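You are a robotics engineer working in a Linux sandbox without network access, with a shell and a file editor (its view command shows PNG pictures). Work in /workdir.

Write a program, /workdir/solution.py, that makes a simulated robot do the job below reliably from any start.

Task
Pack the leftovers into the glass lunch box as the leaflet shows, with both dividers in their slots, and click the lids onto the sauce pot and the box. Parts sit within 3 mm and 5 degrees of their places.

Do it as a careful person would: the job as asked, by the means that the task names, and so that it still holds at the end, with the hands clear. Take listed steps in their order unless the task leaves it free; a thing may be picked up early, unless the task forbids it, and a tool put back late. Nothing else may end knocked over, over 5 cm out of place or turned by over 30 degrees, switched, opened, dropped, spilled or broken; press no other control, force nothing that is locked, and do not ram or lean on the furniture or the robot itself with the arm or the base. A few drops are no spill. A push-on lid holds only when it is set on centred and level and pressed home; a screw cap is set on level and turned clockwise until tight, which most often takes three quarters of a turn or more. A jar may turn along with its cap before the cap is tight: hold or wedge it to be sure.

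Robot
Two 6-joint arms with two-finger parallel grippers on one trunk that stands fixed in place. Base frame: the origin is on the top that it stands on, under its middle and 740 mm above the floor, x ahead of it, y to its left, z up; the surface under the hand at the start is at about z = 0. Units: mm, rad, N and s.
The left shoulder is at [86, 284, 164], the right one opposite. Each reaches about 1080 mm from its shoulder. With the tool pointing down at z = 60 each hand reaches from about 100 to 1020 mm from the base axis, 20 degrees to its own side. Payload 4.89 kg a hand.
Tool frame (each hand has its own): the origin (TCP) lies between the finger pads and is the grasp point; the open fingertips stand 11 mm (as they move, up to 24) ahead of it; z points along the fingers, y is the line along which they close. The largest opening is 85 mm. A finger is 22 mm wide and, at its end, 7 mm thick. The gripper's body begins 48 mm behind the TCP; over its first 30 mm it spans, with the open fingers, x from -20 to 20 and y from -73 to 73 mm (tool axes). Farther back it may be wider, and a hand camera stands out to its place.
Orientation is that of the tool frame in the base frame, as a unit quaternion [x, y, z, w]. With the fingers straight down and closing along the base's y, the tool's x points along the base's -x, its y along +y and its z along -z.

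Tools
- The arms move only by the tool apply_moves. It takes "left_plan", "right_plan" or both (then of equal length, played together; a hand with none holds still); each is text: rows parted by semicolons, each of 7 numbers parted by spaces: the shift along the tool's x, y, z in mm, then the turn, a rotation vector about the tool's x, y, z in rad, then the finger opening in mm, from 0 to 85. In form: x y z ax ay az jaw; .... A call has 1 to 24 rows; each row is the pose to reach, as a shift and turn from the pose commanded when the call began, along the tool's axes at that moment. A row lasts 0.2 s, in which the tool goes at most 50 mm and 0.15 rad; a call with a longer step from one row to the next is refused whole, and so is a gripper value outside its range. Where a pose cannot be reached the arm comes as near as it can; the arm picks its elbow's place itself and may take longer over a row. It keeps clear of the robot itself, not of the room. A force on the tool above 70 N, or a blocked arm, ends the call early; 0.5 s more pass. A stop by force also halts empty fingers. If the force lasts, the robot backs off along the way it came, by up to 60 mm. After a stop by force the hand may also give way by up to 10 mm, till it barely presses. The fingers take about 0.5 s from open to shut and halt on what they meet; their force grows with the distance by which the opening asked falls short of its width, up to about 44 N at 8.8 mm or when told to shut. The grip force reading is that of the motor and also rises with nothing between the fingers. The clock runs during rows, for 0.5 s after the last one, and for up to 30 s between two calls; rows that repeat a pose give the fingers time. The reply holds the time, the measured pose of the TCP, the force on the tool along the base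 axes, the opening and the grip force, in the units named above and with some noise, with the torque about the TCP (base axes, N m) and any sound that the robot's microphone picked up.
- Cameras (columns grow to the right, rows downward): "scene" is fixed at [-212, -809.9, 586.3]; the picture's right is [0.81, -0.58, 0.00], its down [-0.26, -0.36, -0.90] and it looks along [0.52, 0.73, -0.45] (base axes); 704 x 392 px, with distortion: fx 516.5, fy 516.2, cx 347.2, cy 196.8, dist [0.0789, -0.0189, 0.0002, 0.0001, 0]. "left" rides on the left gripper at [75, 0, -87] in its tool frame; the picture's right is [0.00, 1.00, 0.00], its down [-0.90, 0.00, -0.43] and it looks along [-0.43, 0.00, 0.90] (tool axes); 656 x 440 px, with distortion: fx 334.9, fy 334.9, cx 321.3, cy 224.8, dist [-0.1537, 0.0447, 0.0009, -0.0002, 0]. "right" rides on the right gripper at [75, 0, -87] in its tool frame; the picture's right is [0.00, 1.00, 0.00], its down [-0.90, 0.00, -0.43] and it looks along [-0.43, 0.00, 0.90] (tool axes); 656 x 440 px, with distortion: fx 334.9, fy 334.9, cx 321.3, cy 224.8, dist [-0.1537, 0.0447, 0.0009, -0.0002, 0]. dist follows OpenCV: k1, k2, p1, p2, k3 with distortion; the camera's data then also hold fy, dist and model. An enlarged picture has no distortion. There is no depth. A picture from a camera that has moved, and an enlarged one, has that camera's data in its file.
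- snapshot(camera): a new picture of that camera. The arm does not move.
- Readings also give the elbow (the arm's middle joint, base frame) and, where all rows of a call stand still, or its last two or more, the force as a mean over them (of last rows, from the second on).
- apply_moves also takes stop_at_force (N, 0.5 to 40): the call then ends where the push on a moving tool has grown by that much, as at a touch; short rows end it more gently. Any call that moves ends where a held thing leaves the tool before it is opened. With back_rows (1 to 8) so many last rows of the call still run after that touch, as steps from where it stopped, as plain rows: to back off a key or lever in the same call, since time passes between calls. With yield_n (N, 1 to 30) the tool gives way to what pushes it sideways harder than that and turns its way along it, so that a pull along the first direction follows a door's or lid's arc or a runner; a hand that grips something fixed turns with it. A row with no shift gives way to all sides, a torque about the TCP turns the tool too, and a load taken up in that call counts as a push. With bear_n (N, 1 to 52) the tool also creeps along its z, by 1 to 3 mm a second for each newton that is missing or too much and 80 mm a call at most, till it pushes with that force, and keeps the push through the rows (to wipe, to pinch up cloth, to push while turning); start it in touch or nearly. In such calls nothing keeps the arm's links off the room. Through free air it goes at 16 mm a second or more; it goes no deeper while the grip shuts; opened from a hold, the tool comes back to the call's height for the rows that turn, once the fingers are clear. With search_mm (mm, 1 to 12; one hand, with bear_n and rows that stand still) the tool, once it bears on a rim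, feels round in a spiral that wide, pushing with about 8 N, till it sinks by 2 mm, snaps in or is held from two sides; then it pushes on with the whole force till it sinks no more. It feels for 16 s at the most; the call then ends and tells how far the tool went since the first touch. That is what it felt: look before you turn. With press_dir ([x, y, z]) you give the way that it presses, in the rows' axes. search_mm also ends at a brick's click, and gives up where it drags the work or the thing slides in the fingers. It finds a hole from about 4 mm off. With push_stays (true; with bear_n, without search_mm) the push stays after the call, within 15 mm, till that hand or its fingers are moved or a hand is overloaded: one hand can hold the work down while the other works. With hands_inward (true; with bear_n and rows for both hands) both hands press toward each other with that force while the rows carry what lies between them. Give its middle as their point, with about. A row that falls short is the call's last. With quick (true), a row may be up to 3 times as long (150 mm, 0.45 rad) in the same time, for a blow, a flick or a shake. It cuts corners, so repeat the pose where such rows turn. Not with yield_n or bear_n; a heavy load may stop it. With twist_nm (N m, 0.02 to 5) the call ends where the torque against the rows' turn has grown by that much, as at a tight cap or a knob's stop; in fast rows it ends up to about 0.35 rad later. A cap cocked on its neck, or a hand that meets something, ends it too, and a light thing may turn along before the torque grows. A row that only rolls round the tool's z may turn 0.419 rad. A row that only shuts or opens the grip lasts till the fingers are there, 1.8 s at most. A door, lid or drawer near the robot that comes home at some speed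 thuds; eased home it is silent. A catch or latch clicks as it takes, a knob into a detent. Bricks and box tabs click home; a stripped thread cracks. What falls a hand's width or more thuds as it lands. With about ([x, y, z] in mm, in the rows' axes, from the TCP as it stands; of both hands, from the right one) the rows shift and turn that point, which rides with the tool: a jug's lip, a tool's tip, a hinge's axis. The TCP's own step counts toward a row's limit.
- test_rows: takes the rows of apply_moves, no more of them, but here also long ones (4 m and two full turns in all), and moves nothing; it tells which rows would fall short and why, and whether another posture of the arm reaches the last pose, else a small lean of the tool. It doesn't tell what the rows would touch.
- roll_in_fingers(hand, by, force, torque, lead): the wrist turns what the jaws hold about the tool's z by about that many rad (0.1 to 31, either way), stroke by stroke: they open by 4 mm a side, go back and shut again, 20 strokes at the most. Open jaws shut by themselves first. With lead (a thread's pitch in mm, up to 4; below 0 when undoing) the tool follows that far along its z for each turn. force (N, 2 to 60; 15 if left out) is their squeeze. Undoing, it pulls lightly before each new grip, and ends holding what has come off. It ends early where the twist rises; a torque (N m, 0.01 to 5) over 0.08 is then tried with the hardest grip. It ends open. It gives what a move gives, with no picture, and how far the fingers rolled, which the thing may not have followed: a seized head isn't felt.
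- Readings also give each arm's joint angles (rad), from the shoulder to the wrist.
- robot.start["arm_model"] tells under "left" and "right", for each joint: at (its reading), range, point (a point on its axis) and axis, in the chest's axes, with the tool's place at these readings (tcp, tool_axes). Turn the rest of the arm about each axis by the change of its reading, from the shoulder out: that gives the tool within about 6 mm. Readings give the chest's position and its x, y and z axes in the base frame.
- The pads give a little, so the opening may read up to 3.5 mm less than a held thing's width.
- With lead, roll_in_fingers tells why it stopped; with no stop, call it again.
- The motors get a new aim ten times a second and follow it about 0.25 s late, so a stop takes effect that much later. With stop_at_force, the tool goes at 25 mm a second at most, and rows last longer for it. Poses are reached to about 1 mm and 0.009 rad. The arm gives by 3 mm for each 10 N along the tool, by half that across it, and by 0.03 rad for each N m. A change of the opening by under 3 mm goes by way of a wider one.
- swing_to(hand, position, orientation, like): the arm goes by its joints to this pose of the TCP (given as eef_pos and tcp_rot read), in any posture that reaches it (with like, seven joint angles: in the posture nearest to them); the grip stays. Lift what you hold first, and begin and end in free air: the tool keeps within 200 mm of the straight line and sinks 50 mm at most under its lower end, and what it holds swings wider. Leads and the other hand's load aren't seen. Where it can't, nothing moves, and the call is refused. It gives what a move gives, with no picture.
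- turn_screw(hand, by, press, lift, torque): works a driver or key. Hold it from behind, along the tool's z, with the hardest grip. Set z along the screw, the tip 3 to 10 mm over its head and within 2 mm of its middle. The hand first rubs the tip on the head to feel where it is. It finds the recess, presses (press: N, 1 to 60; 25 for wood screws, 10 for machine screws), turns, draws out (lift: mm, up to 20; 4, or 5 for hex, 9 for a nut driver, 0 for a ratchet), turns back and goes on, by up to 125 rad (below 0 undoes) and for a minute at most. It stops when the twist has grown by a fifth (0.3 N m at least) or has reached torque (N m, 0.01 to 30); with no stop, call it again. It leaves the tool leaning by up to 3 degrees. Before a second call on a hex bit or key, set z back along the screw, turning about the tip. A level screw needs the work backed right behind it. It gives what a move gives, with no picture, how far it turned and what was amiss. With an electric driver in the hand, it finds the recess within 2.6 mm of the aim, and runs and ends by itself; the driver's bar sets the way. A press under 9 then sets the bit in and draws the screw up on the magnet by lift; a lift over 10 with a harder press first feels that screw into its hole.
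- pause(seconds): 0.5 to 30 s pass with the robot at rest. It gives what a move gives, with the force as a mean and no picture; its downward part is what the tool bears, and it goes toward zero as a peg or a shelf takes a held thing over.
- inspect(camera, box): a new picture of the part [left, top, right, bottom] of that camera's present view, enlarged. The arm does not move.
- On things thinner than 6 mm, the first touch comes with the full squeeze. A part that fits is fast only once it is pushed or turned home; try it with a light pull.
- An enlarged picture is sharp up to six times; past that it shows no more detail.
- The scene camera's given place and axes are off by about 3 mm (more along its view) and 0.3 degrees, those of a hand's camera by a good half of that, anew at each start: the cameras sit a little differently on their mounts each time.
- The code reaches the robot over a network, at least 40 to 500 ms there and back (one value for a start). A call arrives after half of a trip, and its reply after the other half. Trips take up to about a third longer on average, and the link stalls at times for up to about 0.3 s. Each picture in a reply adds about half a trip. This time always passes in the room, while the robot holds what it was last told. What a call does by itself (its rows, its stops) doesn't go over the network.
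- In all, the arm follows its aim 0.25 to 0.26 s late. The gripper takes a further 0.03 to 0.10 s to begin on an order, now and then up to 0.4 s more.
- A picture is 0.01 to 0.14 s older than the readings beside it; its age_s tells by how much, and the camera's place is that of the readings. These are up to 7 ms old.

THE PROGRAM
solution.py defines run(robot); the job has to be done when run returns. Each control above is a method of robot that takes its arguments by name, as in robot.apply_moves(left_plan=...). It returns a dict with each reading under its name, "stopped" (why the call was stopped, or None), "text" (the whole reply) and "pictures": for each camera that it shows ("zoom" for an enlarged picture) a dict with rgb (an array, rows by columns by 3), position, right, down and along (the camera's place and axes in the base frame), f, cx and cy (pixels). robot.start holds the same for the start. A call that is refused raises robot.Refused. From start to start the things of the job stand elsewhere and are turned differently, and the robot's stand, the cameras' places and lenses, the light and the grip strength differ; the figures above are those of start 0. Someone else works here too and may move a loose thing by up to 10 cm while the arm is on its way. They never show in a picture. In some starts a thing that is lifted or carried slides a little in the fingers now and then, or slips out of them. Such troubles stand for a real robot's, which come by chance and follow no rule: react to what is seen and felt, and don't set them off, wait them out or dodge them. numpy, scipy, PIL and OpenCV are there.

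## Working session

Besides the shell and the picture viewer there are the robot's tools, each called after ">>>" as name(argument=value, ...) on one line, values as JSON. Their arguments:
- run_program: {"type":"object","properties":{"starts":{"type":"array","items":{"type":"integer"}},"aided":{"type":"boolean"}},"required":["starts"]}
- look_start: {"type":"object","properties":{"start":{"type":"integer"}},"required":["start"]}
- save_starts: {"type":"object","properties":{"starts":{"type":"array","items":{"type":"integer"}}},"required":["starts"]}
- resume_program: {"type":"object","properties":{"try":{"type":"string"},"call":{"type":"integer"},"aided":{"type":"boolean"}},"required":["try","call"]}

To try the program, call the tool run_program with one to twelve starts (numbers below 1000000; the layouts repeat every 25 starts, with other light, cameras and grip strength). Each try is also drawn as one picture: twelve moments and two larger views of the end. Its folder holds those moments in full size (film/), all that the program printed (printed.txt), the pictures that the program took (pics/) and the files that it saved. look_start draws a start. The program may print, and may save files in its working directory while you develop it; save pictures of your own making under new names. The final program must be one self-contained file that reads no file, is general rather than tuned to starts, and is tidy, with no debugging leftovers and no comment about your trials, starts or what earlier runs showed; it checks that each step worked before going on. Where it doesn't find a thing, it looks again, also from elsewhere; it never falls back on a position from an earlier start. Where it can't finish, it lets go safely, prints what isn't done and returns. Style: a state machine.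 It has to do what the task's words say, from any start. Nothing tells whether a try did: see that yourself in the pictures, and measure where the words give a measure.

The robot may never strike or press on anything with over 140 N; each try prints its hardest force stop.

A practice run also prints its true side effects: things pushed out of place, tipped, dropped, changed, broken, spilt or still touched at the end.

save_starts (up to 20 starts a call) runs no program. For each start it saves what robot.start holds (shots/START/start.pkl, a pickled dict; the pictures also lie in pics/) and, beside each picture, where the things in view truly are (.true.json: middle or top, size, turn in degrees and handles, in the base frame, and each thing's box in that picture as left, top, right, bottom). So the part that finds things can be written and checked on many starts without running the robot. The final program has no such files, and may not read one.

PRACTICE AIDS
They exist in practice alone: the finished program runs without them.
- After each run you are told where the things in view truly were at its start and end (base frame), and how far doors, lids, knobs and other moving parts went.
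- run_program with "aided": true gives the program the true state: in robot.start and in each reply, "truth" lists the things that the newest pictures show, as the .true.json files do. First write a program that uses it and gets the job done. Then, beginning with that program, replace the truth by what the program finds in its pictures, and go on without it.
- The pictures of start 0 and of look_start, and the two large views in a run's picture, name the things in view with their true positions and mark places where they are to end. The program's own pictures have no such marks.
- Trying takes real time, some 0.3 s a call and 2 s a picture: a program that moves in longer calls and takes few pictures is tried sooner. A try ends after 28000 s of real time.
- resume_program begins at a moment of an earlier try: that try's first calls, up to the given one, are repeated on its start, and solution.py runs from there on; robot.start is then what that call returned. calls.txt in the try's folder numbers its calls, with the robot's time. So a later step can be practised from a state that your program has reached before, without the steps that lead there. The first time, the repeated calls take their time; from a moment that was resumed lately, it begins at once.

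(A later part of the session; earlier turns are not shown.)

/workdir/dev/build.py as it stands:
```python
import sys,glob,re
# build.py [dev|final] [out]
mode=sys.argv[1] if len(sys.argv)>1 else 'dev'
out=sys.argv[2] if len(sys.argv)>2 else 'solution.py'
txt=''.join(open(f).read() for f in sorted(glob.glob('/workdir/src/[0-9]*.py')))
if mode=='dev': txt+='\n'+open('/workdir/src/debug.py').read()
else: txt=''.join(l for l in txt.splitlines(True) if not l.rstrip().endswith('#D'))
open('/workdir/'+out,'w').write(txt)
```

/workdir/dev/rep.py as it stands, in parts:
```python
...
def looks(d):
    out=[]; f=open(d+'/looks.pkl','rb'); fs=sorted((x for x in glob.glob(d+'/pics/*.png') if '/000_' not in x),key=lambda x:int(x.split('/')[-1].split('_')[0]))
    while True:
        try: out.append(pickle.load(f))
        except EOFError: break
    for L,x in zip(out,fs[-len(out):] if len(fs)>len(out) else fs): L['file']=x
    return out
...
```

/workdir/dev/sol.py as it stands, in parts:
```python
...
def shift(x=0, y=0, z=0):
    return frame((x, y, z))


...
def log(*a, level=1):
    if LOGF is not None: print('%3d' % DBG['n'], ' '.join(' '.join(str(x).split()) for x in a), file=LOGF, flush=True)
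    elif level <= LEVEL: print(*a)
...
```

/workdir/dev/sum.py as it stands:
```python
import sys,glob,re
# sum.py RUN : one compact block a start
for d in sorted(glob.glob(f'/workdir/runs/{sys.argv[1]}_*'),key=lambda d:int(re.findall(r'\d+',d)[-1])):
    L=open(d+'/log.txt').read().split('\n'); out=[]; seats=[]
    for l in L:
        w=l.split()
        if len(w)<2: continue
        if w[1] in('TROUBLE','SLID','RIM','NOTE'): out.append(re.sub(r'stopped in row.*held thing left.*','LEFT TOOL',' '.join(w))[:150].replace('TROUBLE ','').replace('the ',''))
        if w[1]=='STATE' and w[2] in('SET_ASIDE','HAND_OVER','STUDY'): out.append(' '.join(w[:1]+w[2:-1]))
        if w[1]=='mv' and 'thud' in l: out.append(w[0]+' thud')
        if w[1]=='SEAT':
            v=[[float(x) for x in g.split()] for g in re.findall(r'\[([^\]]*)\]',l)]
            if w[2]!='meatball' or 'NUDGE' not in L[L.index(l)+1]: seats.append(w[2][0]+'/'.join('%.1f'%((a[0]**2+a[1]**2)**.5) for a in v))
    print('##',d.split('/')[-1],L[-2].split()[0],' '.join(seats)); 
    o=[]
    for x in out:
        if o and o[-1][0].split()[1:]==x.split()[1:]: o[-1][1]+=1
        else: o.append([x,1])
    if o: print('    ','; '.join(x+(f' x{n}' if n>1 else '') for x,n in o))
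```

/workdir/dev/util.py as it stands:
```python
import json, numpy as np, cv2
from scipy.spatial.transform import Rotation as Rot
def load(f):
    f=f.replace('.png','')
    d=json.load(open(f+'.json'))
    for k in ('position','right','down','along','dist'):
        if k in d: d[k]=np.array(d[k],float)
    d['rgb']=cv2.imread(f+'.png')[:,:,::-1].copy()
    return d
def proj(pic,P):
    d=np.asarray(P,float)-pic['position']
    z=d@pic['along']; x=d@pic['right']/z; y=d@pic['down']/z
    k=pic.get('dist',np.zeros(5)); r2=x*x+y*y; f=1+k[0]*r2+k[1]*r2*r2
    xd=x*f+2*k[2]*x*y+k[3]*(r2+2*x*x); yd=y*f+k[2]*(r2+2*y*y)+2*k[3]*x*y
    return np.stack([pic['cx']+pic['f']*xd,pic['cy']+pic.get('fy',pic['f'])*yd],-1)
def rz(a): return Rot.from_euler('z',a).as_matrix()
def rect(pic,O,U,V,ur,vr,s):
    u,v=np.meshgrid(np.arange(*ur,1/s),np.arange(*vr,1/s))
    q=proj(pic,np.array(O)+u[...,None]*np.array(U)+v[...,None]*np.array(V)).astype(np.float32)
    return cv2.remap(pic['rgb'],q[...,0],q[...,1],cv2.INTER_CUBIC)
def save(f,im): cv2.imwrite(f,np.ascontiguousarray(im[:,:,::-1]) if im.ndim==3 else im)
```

>>> run_program(starts=[69,40,41,43,45,46,47,48,153,154,155,156], aided=true)

```text
start 69: the program ran to its end; ended at 762 s after 472 calls; force stops 0; side effects: none; picture: runs/040_start69/film.png
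truly, at the start (base frame, mm): glass lunch box middle [322.0, -120.0, 30.0], turned -10.0 degrees; divider middle [259.0, 73.0, 31.0], turned -58.0 degrees; divider middle [285.0, 32.0, 31.0], turned -58.0 degrees; meatball middle [395.0, 186.0, 16.0], turned -36.0 degrees; meatball middle [285.0, 304.0, 21.0], turned 5.0 degrees; cornbread middle [119.0, 190.0, 17.0], turned -11.0 degrees; sauce pot middle [142.0, -112.0, 18.0], turned -81.0 degrees; sauce pot lid middle [384.0, 109.0, 6.0], turned -170.0 degrees; lunch box lid middle [271.0, -377.0, 21.0], turned 58.0 degrees; leaflet middle [558.0, -84.0, 133.0], turned -91.0 degrees; supper plate middle [355.0, 317.0, 10.0], turned -115.0 degrees; drying block middle [272.0, 52.0, 12.0], turned -58.0 degrees
truly, at the end (base frame, mm): glass lunch box middle [322.0, -122.0, 30.0], turned -11.0 degrees; divider middle [352.0, -127.0, 31.0], turned -11.0 degrees; divider middle [292.0, -116.0, 31.0], turned -11.0 degrees; meatball middle [253.0, -149.0, 22.0], turned -156.0 degrees; meatball middle [262.0, -111.0, 22.0], turned -43.0 degrees; meatball middle [269.0, -73.0, 22.0], turned -15.0 degrees; cornbread middle [322.0, -122.0, 23.0], turned -11.0 degrees; sauce pot middle [384.0, -135.0, 24.0], turned -122.0 degrees; sauce pot lid middle [384.0, -135.0, 41.0], turned -103.0 degrees; lunch box lid middle [322.0, -122.0, 70.0], turned 169.0 degrees; supper plate middle [355.0, 317.0, 10.0], turned -115.0 degrees; drying block middle [273.0, 51.0, 12.0], turned -58.0 degrees; leaflet middle [558.0, -84.0, 133.0], turned -91.0 degrees
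setbacks 2

start 40: the program ran to its end; ended at 597 s after 358 calls; force stops 0; side effects: none; picture: runs/040_start40/film.png
truly, at the start (base frame, mm): glass lunch box middle [388.0, -20.0, 30.0], turned -6.0 degrees; divider middle [319.0, 145.0, 31.0], turned -97.0 degrees; divider middle [314.0, 97.0, 31.0], turned -97.0 degrees; meatball middle [451.0, 165.0, 16.0], turned -107.0 degrees; meatball middle [285.0, 215.0, 16.0], turned -109.0 degrees; cornbread middle [125.0, 66.0, 17.0], turned 8.0 degrees; sauce pot middle [296.0, -186.0, 18.0], turned -171.0 degrees; sauce pot lid middle [376.0, -197.0, 6.0], turned -29.0 degrees; lunch box lid middle [312.0, -399.0, 21.0], turned -22.0 degrees; leaflet middle [613.0, -42.0, 133.0], turned -89.0 degrees; supper plate middle [360.0, 342.0, 10.0], turned -90.0 degrees
truly, at the end (base frame, mm): glass lunch box middle [388.0, -19.0, 30.0], turned -5.0 degrees; divider middle [419.0, -21.0, 31.0], turned 175.0 degrees; divider middle [356.0, -17.0, 31.0], turned 175.0 degrees; meatball middle [322.0, -51.0, 22.0], turned 105.0 degrees; meatball middle [330.0, 25.0, 22.0], turned -41.0 degrees; meatball middle [326.0, -13.0, 22.0], turned -85.0 degrees; cornbread middle [389.0, -18.0, 23.0], turned -5.0 degrees; sauce pot middle [451.0, -24.0, 24.0], turned -82.0 degrees; sauce pot lid middle [451.0, -24.0, 41.0], turned 55.0 degrees; lunch box lid middle [388.0, -19.0, 70.0], turned -5.0 degrees; supper plate middle [360.0, 342.0, 10.0], turned -90.0 degrees; drying block middle [317.0, 122.0, 12.0], turned -97.0 degrees
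setbacks 0

start 41: the program ran to its end; ended at 585 s after 341 calls; force stops 0; side effects: none; picture: runs/040_start41/film.png
truly, at the start (base frame, mm): glass lunch box middle [281.0, -9.0, 30.0], turned -152.0 degrees; divider middle [222.0, 191.0, 31.0], turned -80.0 degrees; divider middle [231.0, 144.0, 31.0], turned -80.0 degrees; meatball middle [520.0, 269.0, 16.0], turned -135.0 degrees; meatball middle [418.0, 365.0, 21.0], turned 56.0 degrees; meatball middle [223.0, 456.0, 16.0], turned 117.0 degrees; cornbread middle [358.0, 138.0, 17.0], turned -81.0 degrees; sauce pot middle [238.0, -156.0, 18.0], turned -27.0 degrees; sauce pot lid middle [429.0, -171.0, 6.0], turned 148.0 degrees; lunch box lid middle [335.0, -406.0, 21.0], turned 133.0 degrees; leaflet middle [628.0, 4.0, 133.0], turned -90.0 degrees; supper plate middle [360.0, 342.0, 10.0], turned -90.0 degrees; drying block middle [226.0, 168.0, 12.0], turned -80.0 degrees
truly, at the end (base frame, mm): glass lunch box middle [281.0, -7.0, 30.0], turned -151.0 degrees; divider middle [254.0, -22.0, 31.0], turned -151.0 degrees; divider middle [309.0, 8.0, 31.0], turned -151.0 degrees; meatball middle [355.0, -11.0, 22.0], turned -48.0 degrees; meatball middle [335.0, 23.0, 22.0], turned 5.0 degrees; meatball middle [317.0, 57.0, 22.0], turned -45.0 degrees; cornbread middle [281.0, -7.0, 23.0], turned -151.0 degrees; sauce pot middle [227.0, -37.0, 24.0], turned -89.0 degrees; sauce pot lid middle [227.0, -37.0, 41.0], turned 173.0 degrees; lunch box lid middle [281.0, -7.0, 70.0], turned -151.0 degrees; supper plate middle [360.0, 342.0, 10.0], turned -90.0 degrees; drying block middle [226.0, 168.0, 12.0], turned -80.0 degrees
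setbacks 0

start 43: the program ran to its end; ended at 629 s after 389 calls; force stops 0; side effects: none; picture: runs/040_start43/film.png
truly, at the start (base frame, mm): glass lunch box middle [271.0, 8.0, 30.0], turned 179.0 degrees; divider middle [306.0, 182.0, 31.0], turned -70.0 degrees; divider middle [322.0, 137.0, 31.0], turned -70.0 degrees; meatball middle [364.0, 509.0, 16.0], turned -117.0 degrees; meatball middle [199.0, 176.0, 16.0], turned 18.0 degrees; cornbread middle [461.0, 114.0, 17.0], turned 102.0 degrees; sauce pot middle [299.0, -177.0, 18.0], turned 15.0 degrees; sauce pot lid middle [400.0, -128.0, 6.0], turned -59.0 degrees; lunch box lid middle [276.0, -432.0, 21.0], turned 30.0 degrees; leaflet middle [625.0, 1.0, 133.0], turned -90.0 degrees; supper plate middle [360.0, 342.0, 10.0], turned -90.0 degrees; drying block middle [314.0, 160.0, 12.0], turned -70.0 degrees
truly, at the end (base frame, mm): glass lunch box middle [273.0, 9.0, 30.0], turned 177.0 degrees; divider middle [304.0, 7.0, 31.0], turned -3.0 degrees; divider middle [242.0, 9.0, 31.0], turned 177.0 degrees; meatball middle [337.0, 45.0, 22.0], turned -74.0 degrees; meatball middle [333.0, -33.0, 22.0], turned 175.0 degrees; meatball middle [335.0, 6.0, 22.0], turned 0.0 degrees; cornbread middle [274.0, 9.0, 23.0], turned -3.0 degrees; sauce pot middle [212.0, 13.0, 24.0], turned 110.0 degrees; lunch box lid middle [273.0, 9.0, 70.0], turned 177.0 degrees; supper plate middle [360.0, 342.0, 10.0], turned -90.0 degrees; drying block middle [314.0, 160.0, 12.0], turned -70.0 degrees
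setbacks 0

start 45: the program ran to its end; ended at 587 s after 385 calls; force stops 0; side effects: none; picture: runs/040_start45/film.png
truly, at the start (base frame, mm): glass lunch box middle [388.0, -79.0, 30.0], turned 113.0 degrees; divider middle [340.0, 165.0, 31.0], turned -114.0 degrees; divider middle [320.0, 121.0, 31.0], turned -114.0 degrees; meatball middle [472.0, 114.0, 16.0], turned -52.0 degrees; meatball middle [449.0, 238.0, 16.0], turned 141.0 degrees; meatball middle [423.0, 514.0, 16.0], turned -70.0 degrees; cornbread middle [177.0, 7.0, 17.0], turned -76.0 degrees; sauce pot middle [172.0, -68.0, 18.0], turned 138.0 degrees; sauce pot lid middle [172.0, -179.0, 6.0], turned 121.0 degrees; lunch box lid middle [348.0, -369.0, 21.0], turned -85.0 degrees; leaflet middle [619.0, 53.0, 133.0], turned -92.0 degrees; drying block middle [330.0, 143.0, 12.0], turned -114.0 degrees; supper plate middle [360.0, 342.0, 10.0], turned -90.0 degrees
truly, at the end (base frame, mm): glass lunch box middle [386.0, -78.0, 30.0], turned 113.0 degrees; divider middle [375.0, -49.0, 31.0], turned -67.0 degrees; divider middle [399.0, -106.0, 31.0], turned -67.0 degrees; meatball middle [398.0, -4.0, 22.0], turned 42.0 degrees; meatball middle [363.0, -19.0, 22.0], turned 103.0 degrees; meatball middle [326.0, -35.0, 22.0], turned -21.0 degrees; cornbread middle [386.0, -78.0, 23.0], turned -67.0 degrees; sauce pot middle [411.0, -134.0, 24.0], turned 148.0 degrees; sauce pot lid middle [411.0, -134.0, 41.0], turned 133.0 degrees; lunch box lid middle [386.0, -78.0, 70.0], turned -67.0 degrees; supper plate middle [360.0, 342.0, 10.0], turned -90.0 degrees; drying block middle [331.0, 144.0, 12.0], turned -115.0 degrees; leaflet middle [619.0,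 53.0, 133.0], turned -92.0 degrees
setbacks 1

start 46: the program ran to its end; ended at 664 s after 399 calls; force stops 0; side effects: none; picture: runs/040_start46/film.png
truly, at the start (base frame, mm): glass lunch box middle [284.0, -48.0, 30.0], turned -89.0 degrees; divider middle [261.0, 145.0, 31.0], turned -95.0 degrees; divider middle [257.0, 97.0, 31.0], turned -95.0 degrees; meatball middle [385.0, 198.0, 16.0], turned -104.0 degrees; meatball middle [349.0, 431.0, 16.0], turned -137.0 degrees; meatball middle [140.0, 118.0, 16.0], turned -27.0 degrees; cornbread middle [385.0, 116.0, 17.0], turned 74.0 degrees; sauce pot middle [426.0, -84.0, 18.0], turned 165.0 degrees; lunch box lid middle [334.0, -394.0, 21.0], turned -3.0 degrees; leaflet middle [574.0, -65.0, 133.0], turned -90.0 degrees; supper plate middle [310.0, 292.0, 10.0], turned -90.0 degrees; drying block middle [259.0, 121.0, 12.0], turned -95.0 degrees
truly, at the end (base frame, mm): glass lunch box middle [286.0, -47.0, 30.0], turned -89.0 degrees; divider middle [285.0, -17.0, 31.0], turned -89.0 degrees; divider middle [287.0, -78.0, 31.0], turned -89.0 degrees; meatball middle [324.0, 16.0, 22.0], turned -138.0 degrees; meatball middle [246.0, 13.0, 22.0], turned -127.0 degrees; meatball middle [284.0, 14.0, 22.0], turned -29.0 degrees; cornbread middle [286.0, -48.0, 23.0], turned 91.0 degrees; sauce pot middle [287.0, -110.0, 24.0], turned -125.0 degrees; sauce pot lid middle [287.0, -110.0, 41.0], turned 13.0 degrees; lunch box lid middle [286.0, -47.0, 70.0], turned 91.0 degrees; supper plate middle [310.0, 292.0, 10.0], turned -90.0 degrees; drying block middle [259.0, 119.0, 12.0], turned -95.0 degrees; leaflet middle [574.0, -65.0, 133.0], turned -90.0 degrees
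setbacks 1

start 47: the program ran to its end; ended at 845 s after 443 calls; force stops 0; side effects: none; picture: runs/040_start47/film.png
truly, at the start (base frame, mm): glass lunch box middle [374.0, -93.0, 30.0], turned 89.0 degrees; divider middle [177.0, 136.0, 31.0], turned -86.0 degrees; divider middle [181.0, 89.0, 31.0], turned -86.0 degrees; meatball middle [248.0, 6.0, 16.0], turned -176.0 degrees; meatball middle [432.0, 345.0, 16.0], turned 3.0 degrees; cornbread middle [259.0, 440.0, 17.0], turned 132.0 degrees; sauce pot middle [163.0, 24.0, 18.0], turned 9.0 degrees; sauce pot lid middle [370.0, -248.0, 6.0], turned -23.0 degrees; lunch box lid middle [343.0, -416.0, 21.0], turned 175.0 degrees; leaflet middle [564.0, -112.0, 133.0], turned -91.0 degrees; supper plate middle [310.0, 292.0, 10.0], turned -90.0 degrees; drying block middle [179.0, 112.0, 12.0], turned -86.0 degrees
truly, at the end (base frame, mm): glass lunch box middle [375.0, -94.0, 30.0], turned 90.0 degrees; divider middle [374.0, -125.0, 31.0], turned -90.0 degrees; divider middle [374.0, -63.0, 31.0], turned -90.0 degrees; meatball middle [338.0, -30.0, 22.0], turned 26.0 degrees; meatball middle [377.0, -32.0, 22.0], turned -150.0 degrees; meatball middle [414.0, -33.0, 22.0], turned -91.0 degrees; cornbread middle [374.0, -94.0, 23.0], turned 89.0 degrees; sauce pot middle [376.0, -156.0, 24.0], turned -28.0 degrees; lunch box lid middle [375.0, -94.0, 70.0], turned -90.0 degrees; supper plate middle [310.0, 292.0, 10.0], turned -90.0 degrees; drying block middle [179.0, 112.0, 12.0], turned -86.0 degrees; leaflet middle [564.0, -112.0, 133.0], turned -91.0 degrees
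setbacks 1

start 48: the program ran to its end; ended at 544 s after 353 calls; force stops 0; side effects: none; picture: runs/040_start48/film.png
truly, at the start (base frame, mm): glass lunch box middle [242.0, -14.0, 30.0], turned 108.0 degrees; divider middle [305.0, 192.0, 31.0], turned -90.0 degrees; divider middle [305.0, 144.0, 31.0], turned -90.0 degrees; meatball middle [398.0, 350.0, 21.0], turned 60.0 degrees; meatball middle [458.0, 164.0, 16.0], turned -64.0 degrees; cornbread middle [329.0, 278.0, 17.0], turned 153.0 degrees; sauce pot middle [404.0, -138.0, 18.0], turned -104.0 degrees; sauce pot lid middle [379.0, -10.0, 6.0], turned 106.0 degrees; lunch box lid middle [404.0, -351.0, 21.0], turned 143.0 degrees; leaflet middle [609.0, 27.0, 133.0], turned -90.0 degrees; supper plate middle [421.0, 393.0, 10.0], turned -71.0 degrees; drying block middle [305.0, 168.0, 12.0], turned -90.0 degrees
truly, at the end (base frame, mm): glass lunch box middle [241.0, -14.0, 30.0], turned 109.0 degrees; divider middle [252.0, -43.0, 31.0], turned -71.0 degrees; divider middle [231.0, 16.0, 31.0], turned -71.0 degrees; meatball middle [183.0, 33.0, 22.0], turned 50.0 degrees; meatball middle [220.0, 43.0, 22.0], turned -56.0 degrees; meatball middle [256.0, 58.0, 22.0], turned -107.0 degrees; cornbread middle [241.0, -13.0, 23.0], turned 109.0 degrees; sauce pot middle [260.0, -72.0, 24.0], turned -87.0 degrees; sauce pot lid middle [260.0, -72.0, 41.0], turned 146.0 degrees; lunch box lid middle [241.0, -14.0, 70.0], turned -71.0 degrees; supper plate middle [421.0, 393.0, 10.0], turned -71.0 degrees; drying block middle [305.0, 165.0, 12.0], turned -90.0 degrees; leaflet middle [609.0, 27.0, 133.0], turned -90.0 degrees
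setbacks 0

start 153: the program ran to its end; ended at 958 s after 560 calls; force stops 0; side effects: none; picture: runs/040_start153/film.png
truly, at the start (base frame, mm): glass lunch box middle [187.0, 76.0, 30.0], turned 9.0 degrees; divider middle [271.0, 250.0, 31.0], turned -81.0 degrees; divider middle [279.0, 203.0, 31.0], turned -81.0 degrees; meatball middle [515.0, 325.0, 16.0], turned -65.0 degrees; meatball middle [453.0, 325.0, 16.0], turned 145.0 degrees; meatball middle [433.0, 103.0, 16.0], turned -55.0 degrees; cornbread middle [553.0, 419.0, 17.0], turned -34.0 degrees; sauce pot middle [213.0, -180.0, 18.0], turned -50.0 degrees; sauce pot lid middle [343.0, -21.0, 6.0], turned -29.0 degrees; lunch box lid middle [488.0, -265.0, 21.0], turned 164.0 degrees; leaflet middle [605.0, 61.0, 133.0], turned -92.0 degrees; supper plate middle [360.0, 442.0, 10.0], turned -90.0 degrees; drying block middle [275.0, 226.0, 12.0], turned -81.0 degrees
truly, at the end (base frame, mm): glass lunch box middle [187.0, 76.0, 30.0], turned 9.0 degrees; divider middle [157.0, 73.0, 31.0], turned 9.0 degrees; divider middle [218.0, 81.0, 31.0], turned 9.0 degrees; meatball middle [254.0, 49.0, 22.0], turned -171.0 degrees; meatball middle [248.0, 86.0, 22.0], turned 85.0 degrees; meatball middle [242.0, 124.0, 22.0], turned 178.0 degrees; cornbread middle [187.0, 77.0, 23.0], turned -171.0 degrees; sauce pot middle [125.0, 67.0, 24.0], turned -55.0 degrees; sauce pot lid middle [125.0, 67.0, 41.0], turned -36.0 degrees; lunch box lid middle [187.0, 76.0, 70.0], turned -171.0 degrees; supper plate middle [360.0, 442.0, 10.0], turned -90.0 degrees; drying block middle [275.0, 226.0, 12.0], turned -81.0 degrees
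setbacks 5

start 154: the program ran to its end; ended at 664 s after 392 calls; force stops 0; side effects: none; picture: runs/040_start154/film.png
truly, at the start (base frame, mm): glass lunch box middle [290.0, -130.0, 30.0], turned 170.0 degrees; divider middle [251.0, 124.0, 31.0], turned -85.0 degrees; divider middle [255.0, 76.0, 31.0], turned -85.0 degrees; meatball middle [328.0, 228.0, 21.0], turned 86.0 degrees; meatball middle [414.0, 149.0, 16.0], turned -165.0 degrees; meatball middle [449.0, 304.0, 16.0], turned 111.0 degrees; sauce pot lid middle [399.0, 21.0, 6.0], turned -46.0 degrees; lunch box lid middle [343.0, -386.0, 21.0], turned -12.0 degrees; leaflet middle [576.0, -10.0, 133.0], turned -90.0 degrees; supper plate middle [310.0, 292.0, 10.0], turned -90.0 degrees
truly, at the end (base frame, mm): glass lunch box middle [290.0, -131.0, 30.0], turned 169.0 degrees; divider middle [259.0, -125.0, 31.0], turned 169.0 degrees; divider middle [319.0, -138.0, 31.0], turned 169.0 degrees; meatball middle [222.0, -156.0, 22.0], turned 151.0 degrees; meatball middle [236.0, -81.0, 22.0], turned -128.0 degrees; meatball middle [230.0, -120.0, 22.0], turned 37.0 degrees; cornbread middle [289.0, -132.0, 23.0], turned 169.0 degrees; sauce pot middle [351.0, -143.0, 24.0], turned -156.0 degrees; sauce pot lid middle [351.0, -143.0, 41.0], turned -77.0 degrees; lunch box lid middle [290.0, -131.0, 70.0], turned -11.0 degrees; supper plate middle [310.0, 292.0, 10.0], turned -90.0 degrees; drying block middle [253.0, 99.0, 12.0], turned -85.0 degrees; leaflet middle [576.0, -10.0, 133.0], turned -90.0 degrees
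setbacks 2

start 155: the program ran to its end; ended at 547 s after 341 calls; force stops 0; side effects: none; picture: runs/040_start155/film.png
truly, at the start (base frame, mm): glass lunch box middle [369.0, 42.0, 30.0], turned 9.0 degrees; divider middle [186.0, 252.0, 31.0], turned -55.0 degrees; divider middle [213.0, 212.0, 31.0], turned -55.0 degrees; meatball middle [522.0, 438.0, 16.0], turned 33.0 degrees; meatball middle [473.0, 562.0, 16.0], turned 85.0 degrees; meatball middle [364.0, 437.0, 21.0], turned 97.0 degrees; cornbread middle [329.0, 230.0, 17.0], turned 52.0 degrees; sauce pot middle [400.0, -101.0, 18.0], turned -32.0 degrees; sauce pot lid middle [181.0, 69.0, 6.0], turned 19.0 degrees; lunch box lid middle [200.0, -177.0, 21.0], turned 19.0 degrees; leaflet middle [607.0, 171.0, 133.0], turned -89.0 degrees; supper plate middle [359.0, 435.0, 10.0], turned -90.0 degrees; drying block middle [199.0, 232.0, 12.0], turned -55.0 degrees
truly, at the end (base frame, mm): glass lunch box middle [369.0, 41.0, 30.0], turned 8.0 degrees; divider middle [400.0, 47.0, 31.0], turned 8.0 degrees; divider middle [338.0, 37.0, 31.0], turned 8.0 degrees; meatball middle [301.0, 71.0, 22.0], turned -5.0 degrees; meatball middle [314.0, -5.0, 22.0], turned 82.0 degrees; meatball middle [309.0, 32.0, 22.0], turned 4.0 degrees; cornbread middle [368.0, 41.0, 23.0], turned 8.0 degrees; sauce pot middle [432.0, 51.0, 24.0], turned -104.0 degrees; sauce pot lid middle [432.0, 51.0, 41.0], turned -20.0 degrees; lunch box lid middle [369.0, 41.0, 70.0], turned 8.0 degrees; supper plate middle [359.0, 435.0, 10.0], turned -90.0 degrees; leaflet middle [607.0, 171.0, 133.0], turned -89.0 degrees; drying block middle [199.0, 232.0, 12.0], turned -55.0 degrees
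setbacks 1

start 156: the program ran to its end; ended at 575 s after 350 calls; force stops 0; side effects: none; picture: runs/040_start156/film.png
truly, at the start (base frame, mm): glass lunch box middle [220.0, -40.0, 30.0], turned 167.0 degrees; divider middle [224.0, 149.0, 31.0], turned -72.0 degrees; divider middle [239.0, 104.0, 31.0], turned -72.0 degrees; meatball middle [239.0, 349.0, 16.0], turned -171.0 degrees; meatball middle [411.0, 139.0, 16.0], turned 165.0 degrees; meatball middle [601.0, 382.0, 16.0], turned -75.0 degrees; cornbread middle [84.0, 160.0, 17.0], turned -95.0 degrees; sauce pot middle [392.0, -59.0, 18.0], turned 173.0 degrees; sauce pot lid middle [402.0, 24.0, 6.0], turned -3.0 degrees; lunch box lid middle [287.0, -300.0, 21.0], turned -30.0 degrees; leaflet middle [619.0, -78.0, 133.0], turned -88.0 degrees; supper plate middle [360.0, 342.0, 10.0], turned -90.0 degrees
truly, at the end (base frame, mm): glass lunch box middle [220.0, -40.0, 30.0], turned 167.0 degrees; divider middle [251.0, -46.0, 31.0], turned -13.0 degrees; divider middle [190.0, -33.0, 31.0], turned -13.0 degrees; meatball middle [289.0, -16.0, 22.0], turned -177.0 degrees; meatball middle [280.0, -53.0, 22.0], turned 108.0 degrees; meatball middle [272.0, -91.0, 22.0], turned 143.0 degrees; cornbread middle [219.0, -40.0, 23.0], turned -13.0 degrees; sauce pot middle [158.0, -27.0, 24.0], turned 87.0 degrees; sauce pot lid middle [158.0, -27.0, 41.0], turned -100.0 degrees; lunch box lid middle [220.0, -40.0, 70.0], turned -13.0 degrees; supper plate middle [360.0, 342.0, 10.0], turned -90.0 degrees; drying block middle [232.0, 125.0, 12.0], turned -72.0 degrees
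setbacks 0
```

```bash
cd /workdir; python3 dev/sum.py 040 | cut -c1-260
```

```text
## 040_start40 358 d0.5/0.7 d0.2/0.3 m0.4/0.8 m0.6/0.8 m0.3/0.6 c0.8/1.4 s0.3/0.9 p0.7/0.9 m0.8/1.1 m0.9/0.9 m0.9/0.6 c0.7/1.4 p0.7/0.9 b0.0/0.0
     52 RIM 0; 57 RIM 1.2; 111 SET_ASIDE meatball
## 040_start41 341 d0.5/0.8 d0.6/0.8 d0.3/0.7 m0.9/1.0 m0.4/0.5 m1.6/0.9 c0.6/0.0 s0.4/0.7 p1.1/0.7 m0.6/0.0 m0.4/0.9 m1.5/0.9 c0.8/0.0 p0.9/0.7 b0.0/0.0
     231 SLID [ 0.068 -0.117 4.509 0. 0. -0.001]
## 040_start43 389 d1.0/0.5 d1.7/1.2 m1.1/0.6 m1.4/1.2 m0.9/1.3 c0.9/1.4 s1.4/1.4 p1.3/1.6 m1.4/1.9 m0.3/0.8 m1.0/1.4 c0.9/1.4 p1.1/1.6 b0.0/0.0
     111 SET_ASIDE meatball; 223 NOTE off wall [0.4 2.6]
## 040_start45 385 d1.1/1.8 d0.4/0.5 m1.0/1.2 m0.9/0.4 m0.9/0.7 c0.3/0.0 s0.2/0.7 p0.9/1.6 m1.2/1.2 m1.2/1.7 m0.7/0.7 c0.6/0.0 p0.8/1.6 b0.0/0.0
     55 RIM 0; 159 meatball is not where it was
## 040_start46 399 d0.4/1.1 d0.6/1.1 m0.6/0.9 m0.7/0.6 m1.8/2.4 m0.6/1.5 c0.6/1.0 s1.1/1.3 p1.9/2.3 p1.0/1.3 m0.9/1.2 m0.8/1.1 m0.8/1.5 c0.2/1.0 p0.9/1.3 b0.0/0.0
     223 NOTE adjust 37 8 [-62.4 -0.9 22.8] -43; 247 cornbread is not where it was; 349 NOTE adjust 66 0.0 [61. -1.2 27.1] 0
## 040_start47 443 d0.6/1.5 d2.6/1.5 m1.1/0.4 m0.0/1.0 m1.2/0.5 c0.7/1.0 s0.9/0.5 p1.5/2.2 m1.3/0.9 m0.6/1.0 m1.4/0.5 c0.8/1.0 p1.5/2.2 b0.0/0.0
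     81 SLID [-0.719 0.332 9.861 0.004 -0.011 0.008]; 123 SET_ASIDE meatball; 277 SET_ASIDE cornbread; 293 LEFT TOOL; 310 STUDY cornbread
## 040_start48 353 d0.6/0.7 d1.1/1.5 m1.1/0.6 m0.3/0.7 m1.4/2.1 c0.4/0.0 s0.7/0.4 p1.3/1.1 m1.1/0.5 m0.2/0.7 m1.9/2.1 c1.4/0.9 p1.2/1.1 b0.0/0.0
     338 SLID [ 1.084 0.059 4.355 -0.003 -0.008 -0.001]
## 040_start69 472 d0.6/0.7 d1.4/0.7 m0.4/1.3 m0.3/1.2 m0.9/1.7 c0.7/0.0 s0.4/0.3 p1.4/1.2 m0.9/0.4 m0.2/1.2 m0.5/1.7 c0.5/0.0 p1.3/1.2 b0.0/0.0
     98 SET_ASIDE meatball; 252 SET_ASIDE cornbread; 270 LEFT TOOL; 288 STUDY cornbread; 316 LEFT TOOL; 333 STUDY cornbread
## 040_start153 560 d0.5/0.4 d2.1 m0.9/0.8 m0.6/1.3 m1.2/0.8 c0.5/1.0 s0.9/0.4 p0.1/0.8 m1.2/1.1 m0.8/1.5 m1.5/0.8 c0.6/1.0 p0.3/0.8 b0.0/0.0
     77 LEFT TOOL; 93 STUDY divider; 121 fingers missed divider; 138 STUDY divider; 165 fingers missed divider; 182 STUDY divider; 212 RIM 0; 214 RIM 1.2; 402 LEFT TOOL; 419 STUDY sauce pot; 438 sauce pot is not where it was; 455 STUDY sauce pot
## 040_start154 392 d0.4/0.6 d0.9/0.8 m1.2/1.1 m0.5/0.3 m0.5/0.3 c0.7/1.0 s0.4/1.3 p0.6/0.3 m1.1/2.0 m0.9/1.3 m0.1/0.3 c0.9/1.0 p0.6/0.3 b0.0/0.0
     147 meatball is not where it was; 339 LEFT TOOL; 355 STUDY box lid
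## 040_start155 341 d0.5/0.4 d0.3/1.3 m0.7/1.1 m0.4/0.4 m1.7/1.9 c0.3/1.0 s0.5/0.3 p1.2/1.1 m0.9/1.6 m0.4/1.0 m1.5/1.9 c0.6/1.0 p1.3/1.1 b0.0/0.0
     145 meatball is not where it was
## 040_start156 350 d1.3/1.3 d0.4/0.2 m0.3/0.8 m0.2/0.6 m1.0/0.9 c1.2/1.0 s0.8/1.1 p1.7/2.4 m0.4/0.8 m0.3/0.6 m1.0/0.9 c1.1/1.0 p1.7/2.4 b0.0/0.0
     224 SET_ASIDE cornbread
```

```bash
cd /workdir/dev && cat > y7.py <<'E'
from rep import *
import re
out=[]
for d in sorted(glob.glob('/workdir/runs/0[34]*_start*')):
    try: txt=open(d+'/log.txt').read(); Ls={L['n']:L for L in looks(d)}
    except Exception: continue
    s=re.findall(r'^ *(\d+) SEAT sauce pot seen \[([^\]]*)\] TRUE \[([^\]]*)\]',txt,re.M); p=re.findall(r'^ *(\d+) SEAT pot lid seen \[([^\]]*)\] TRUE \[([^\]]*)\]',txt,re.M)
    h=re.findall(r'^ *(\d+) fit held pot lid .*ERR \[([^\]]*)\]',txt,re.M)
    if not(s and p and h): continue
    h=[x for x in h if int(x[0])<int(p[0][0])][-1]; L=Ls[int(h[0])-1]; A=lambda t:np.array(t.split(),float)
    B=L['things'][3][1][:3,:3]; R=L['tool'][:3,:3]; T=R.T@B
    out.append(np.r_[(T@(A(p[0][2])-A(s[-1][2])))[:2],(T@(A(p[0][1])-A(s[-1][1])))[:2],(R.T@A(h[1]))[:2],A(p[0][2])[:2],A(p[0][1])[:2],(B@(A(p[0][2])-A(s[-1][2])))[:2],L['arm']=='left'])
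o=np.array(out); print(len(o),'cols: true shift(tool) | seen shift(tool) | held err(tool) | true final(box) | seen final(box) | true shift(base)')
for nm,m in (('left',o[:,-1]==1),('right',o[:,-1]==0)): print(nm,m.sum(),'\n mean',o[m,:-1].mean(0).round(2),'\n sd  ',o[m,:-1].std(0).round(2))
E
python3 y7.py
```

```text
73 cols: true shift(tool) | seen shift(tool) | held err(tool) | true final(box) | seen final(box) | true shift(base)
left 19 
 mean [-0.71  0.07 -0.86  0.08  0.34 -0.01  0.38  0.38  0.66  0.16  0.16 -0.53] 
 sd   [0.57 0.83 0.56 0.67 0.39 0.49 0.75 1.09 0.9  0.9  0.88 0.67]
right 54 
 mean [-0.49 -0.1  -0.69 -0.1   0.26  0.01  0.04  0.12 -0.    0.13  0.1   0.35] 
 sd   [0.69 0.8  0.59 0.71 0.59 0.62 1.03 0.97 1.14 0.86 0.89 0.65]
```

```bash
cd /workdir && python3 dev/build.py final && python3 -m py_compile solution.py; awk 'length>120' solution.py; python3 dev/unused.py; grep -n "#D\|log(\|log_\|DBG\|truth\|open(\|pickle\|Spy" solution.py | grep -v "np.log"; wc -l solution.py; sed -n 1,32p solution.py; tail -8 solution.py; cp solution.py old/final_v3.py; md5sum solution.py
```

```text
once: ['adjust', 'carry', 'check', 'choose', 'click', 'finish', 'hand_over', 'nudge', 'recover', 'review', 'set_aside', 'set_in', 'study']
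undefined run {'trouble'}
undefined finish {'trouble'}
2000 solution.py
"""Packs the leftovers into the glass lunch box as the leaflet shows, and clicks both lids on.

Lengths are in mm, angles in rad, forces in N. A pose is a 4 x 4 matrix, in the base frame unless said otherwise.
"""
import collections
import contextlib
import enum
import functools
import itertools
import re

import cv2
import numpy as np
from scipy import ndimage
from scipy.optimize import least_squares
from scipy.spatial import ConvexHull
from scipy.spatial.transform import Rotation

DEG = np.pi / 180


class Trouble(Exception):
    """A step did not go as planned."""


# ---------------------------------------------------------------------------------------------- frames

def frame(position=(0, 0, 0), axes=np.eye(3)):
    position, axes = np.asarray(position, float), np.asarray(axes, float)
    pose = np.zeros(np.broadcast_shapes(position.shape[:-1], axes.shape[:-2]) + (4, 4))
    pose[..., :3, :3], pose[..., :3, 3], pose[..., 3, 3] = axes, position, 1
    return pose
                return
        for part in parts:
            part.packed, part.fallen = False, True
        raise Trouble(f"the {parts[0].kind.name} is not seen in its place")


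def run(robot):
    Job(robot).run()
827d5751f786eda3769b2abffdaecf14  solution.py
```

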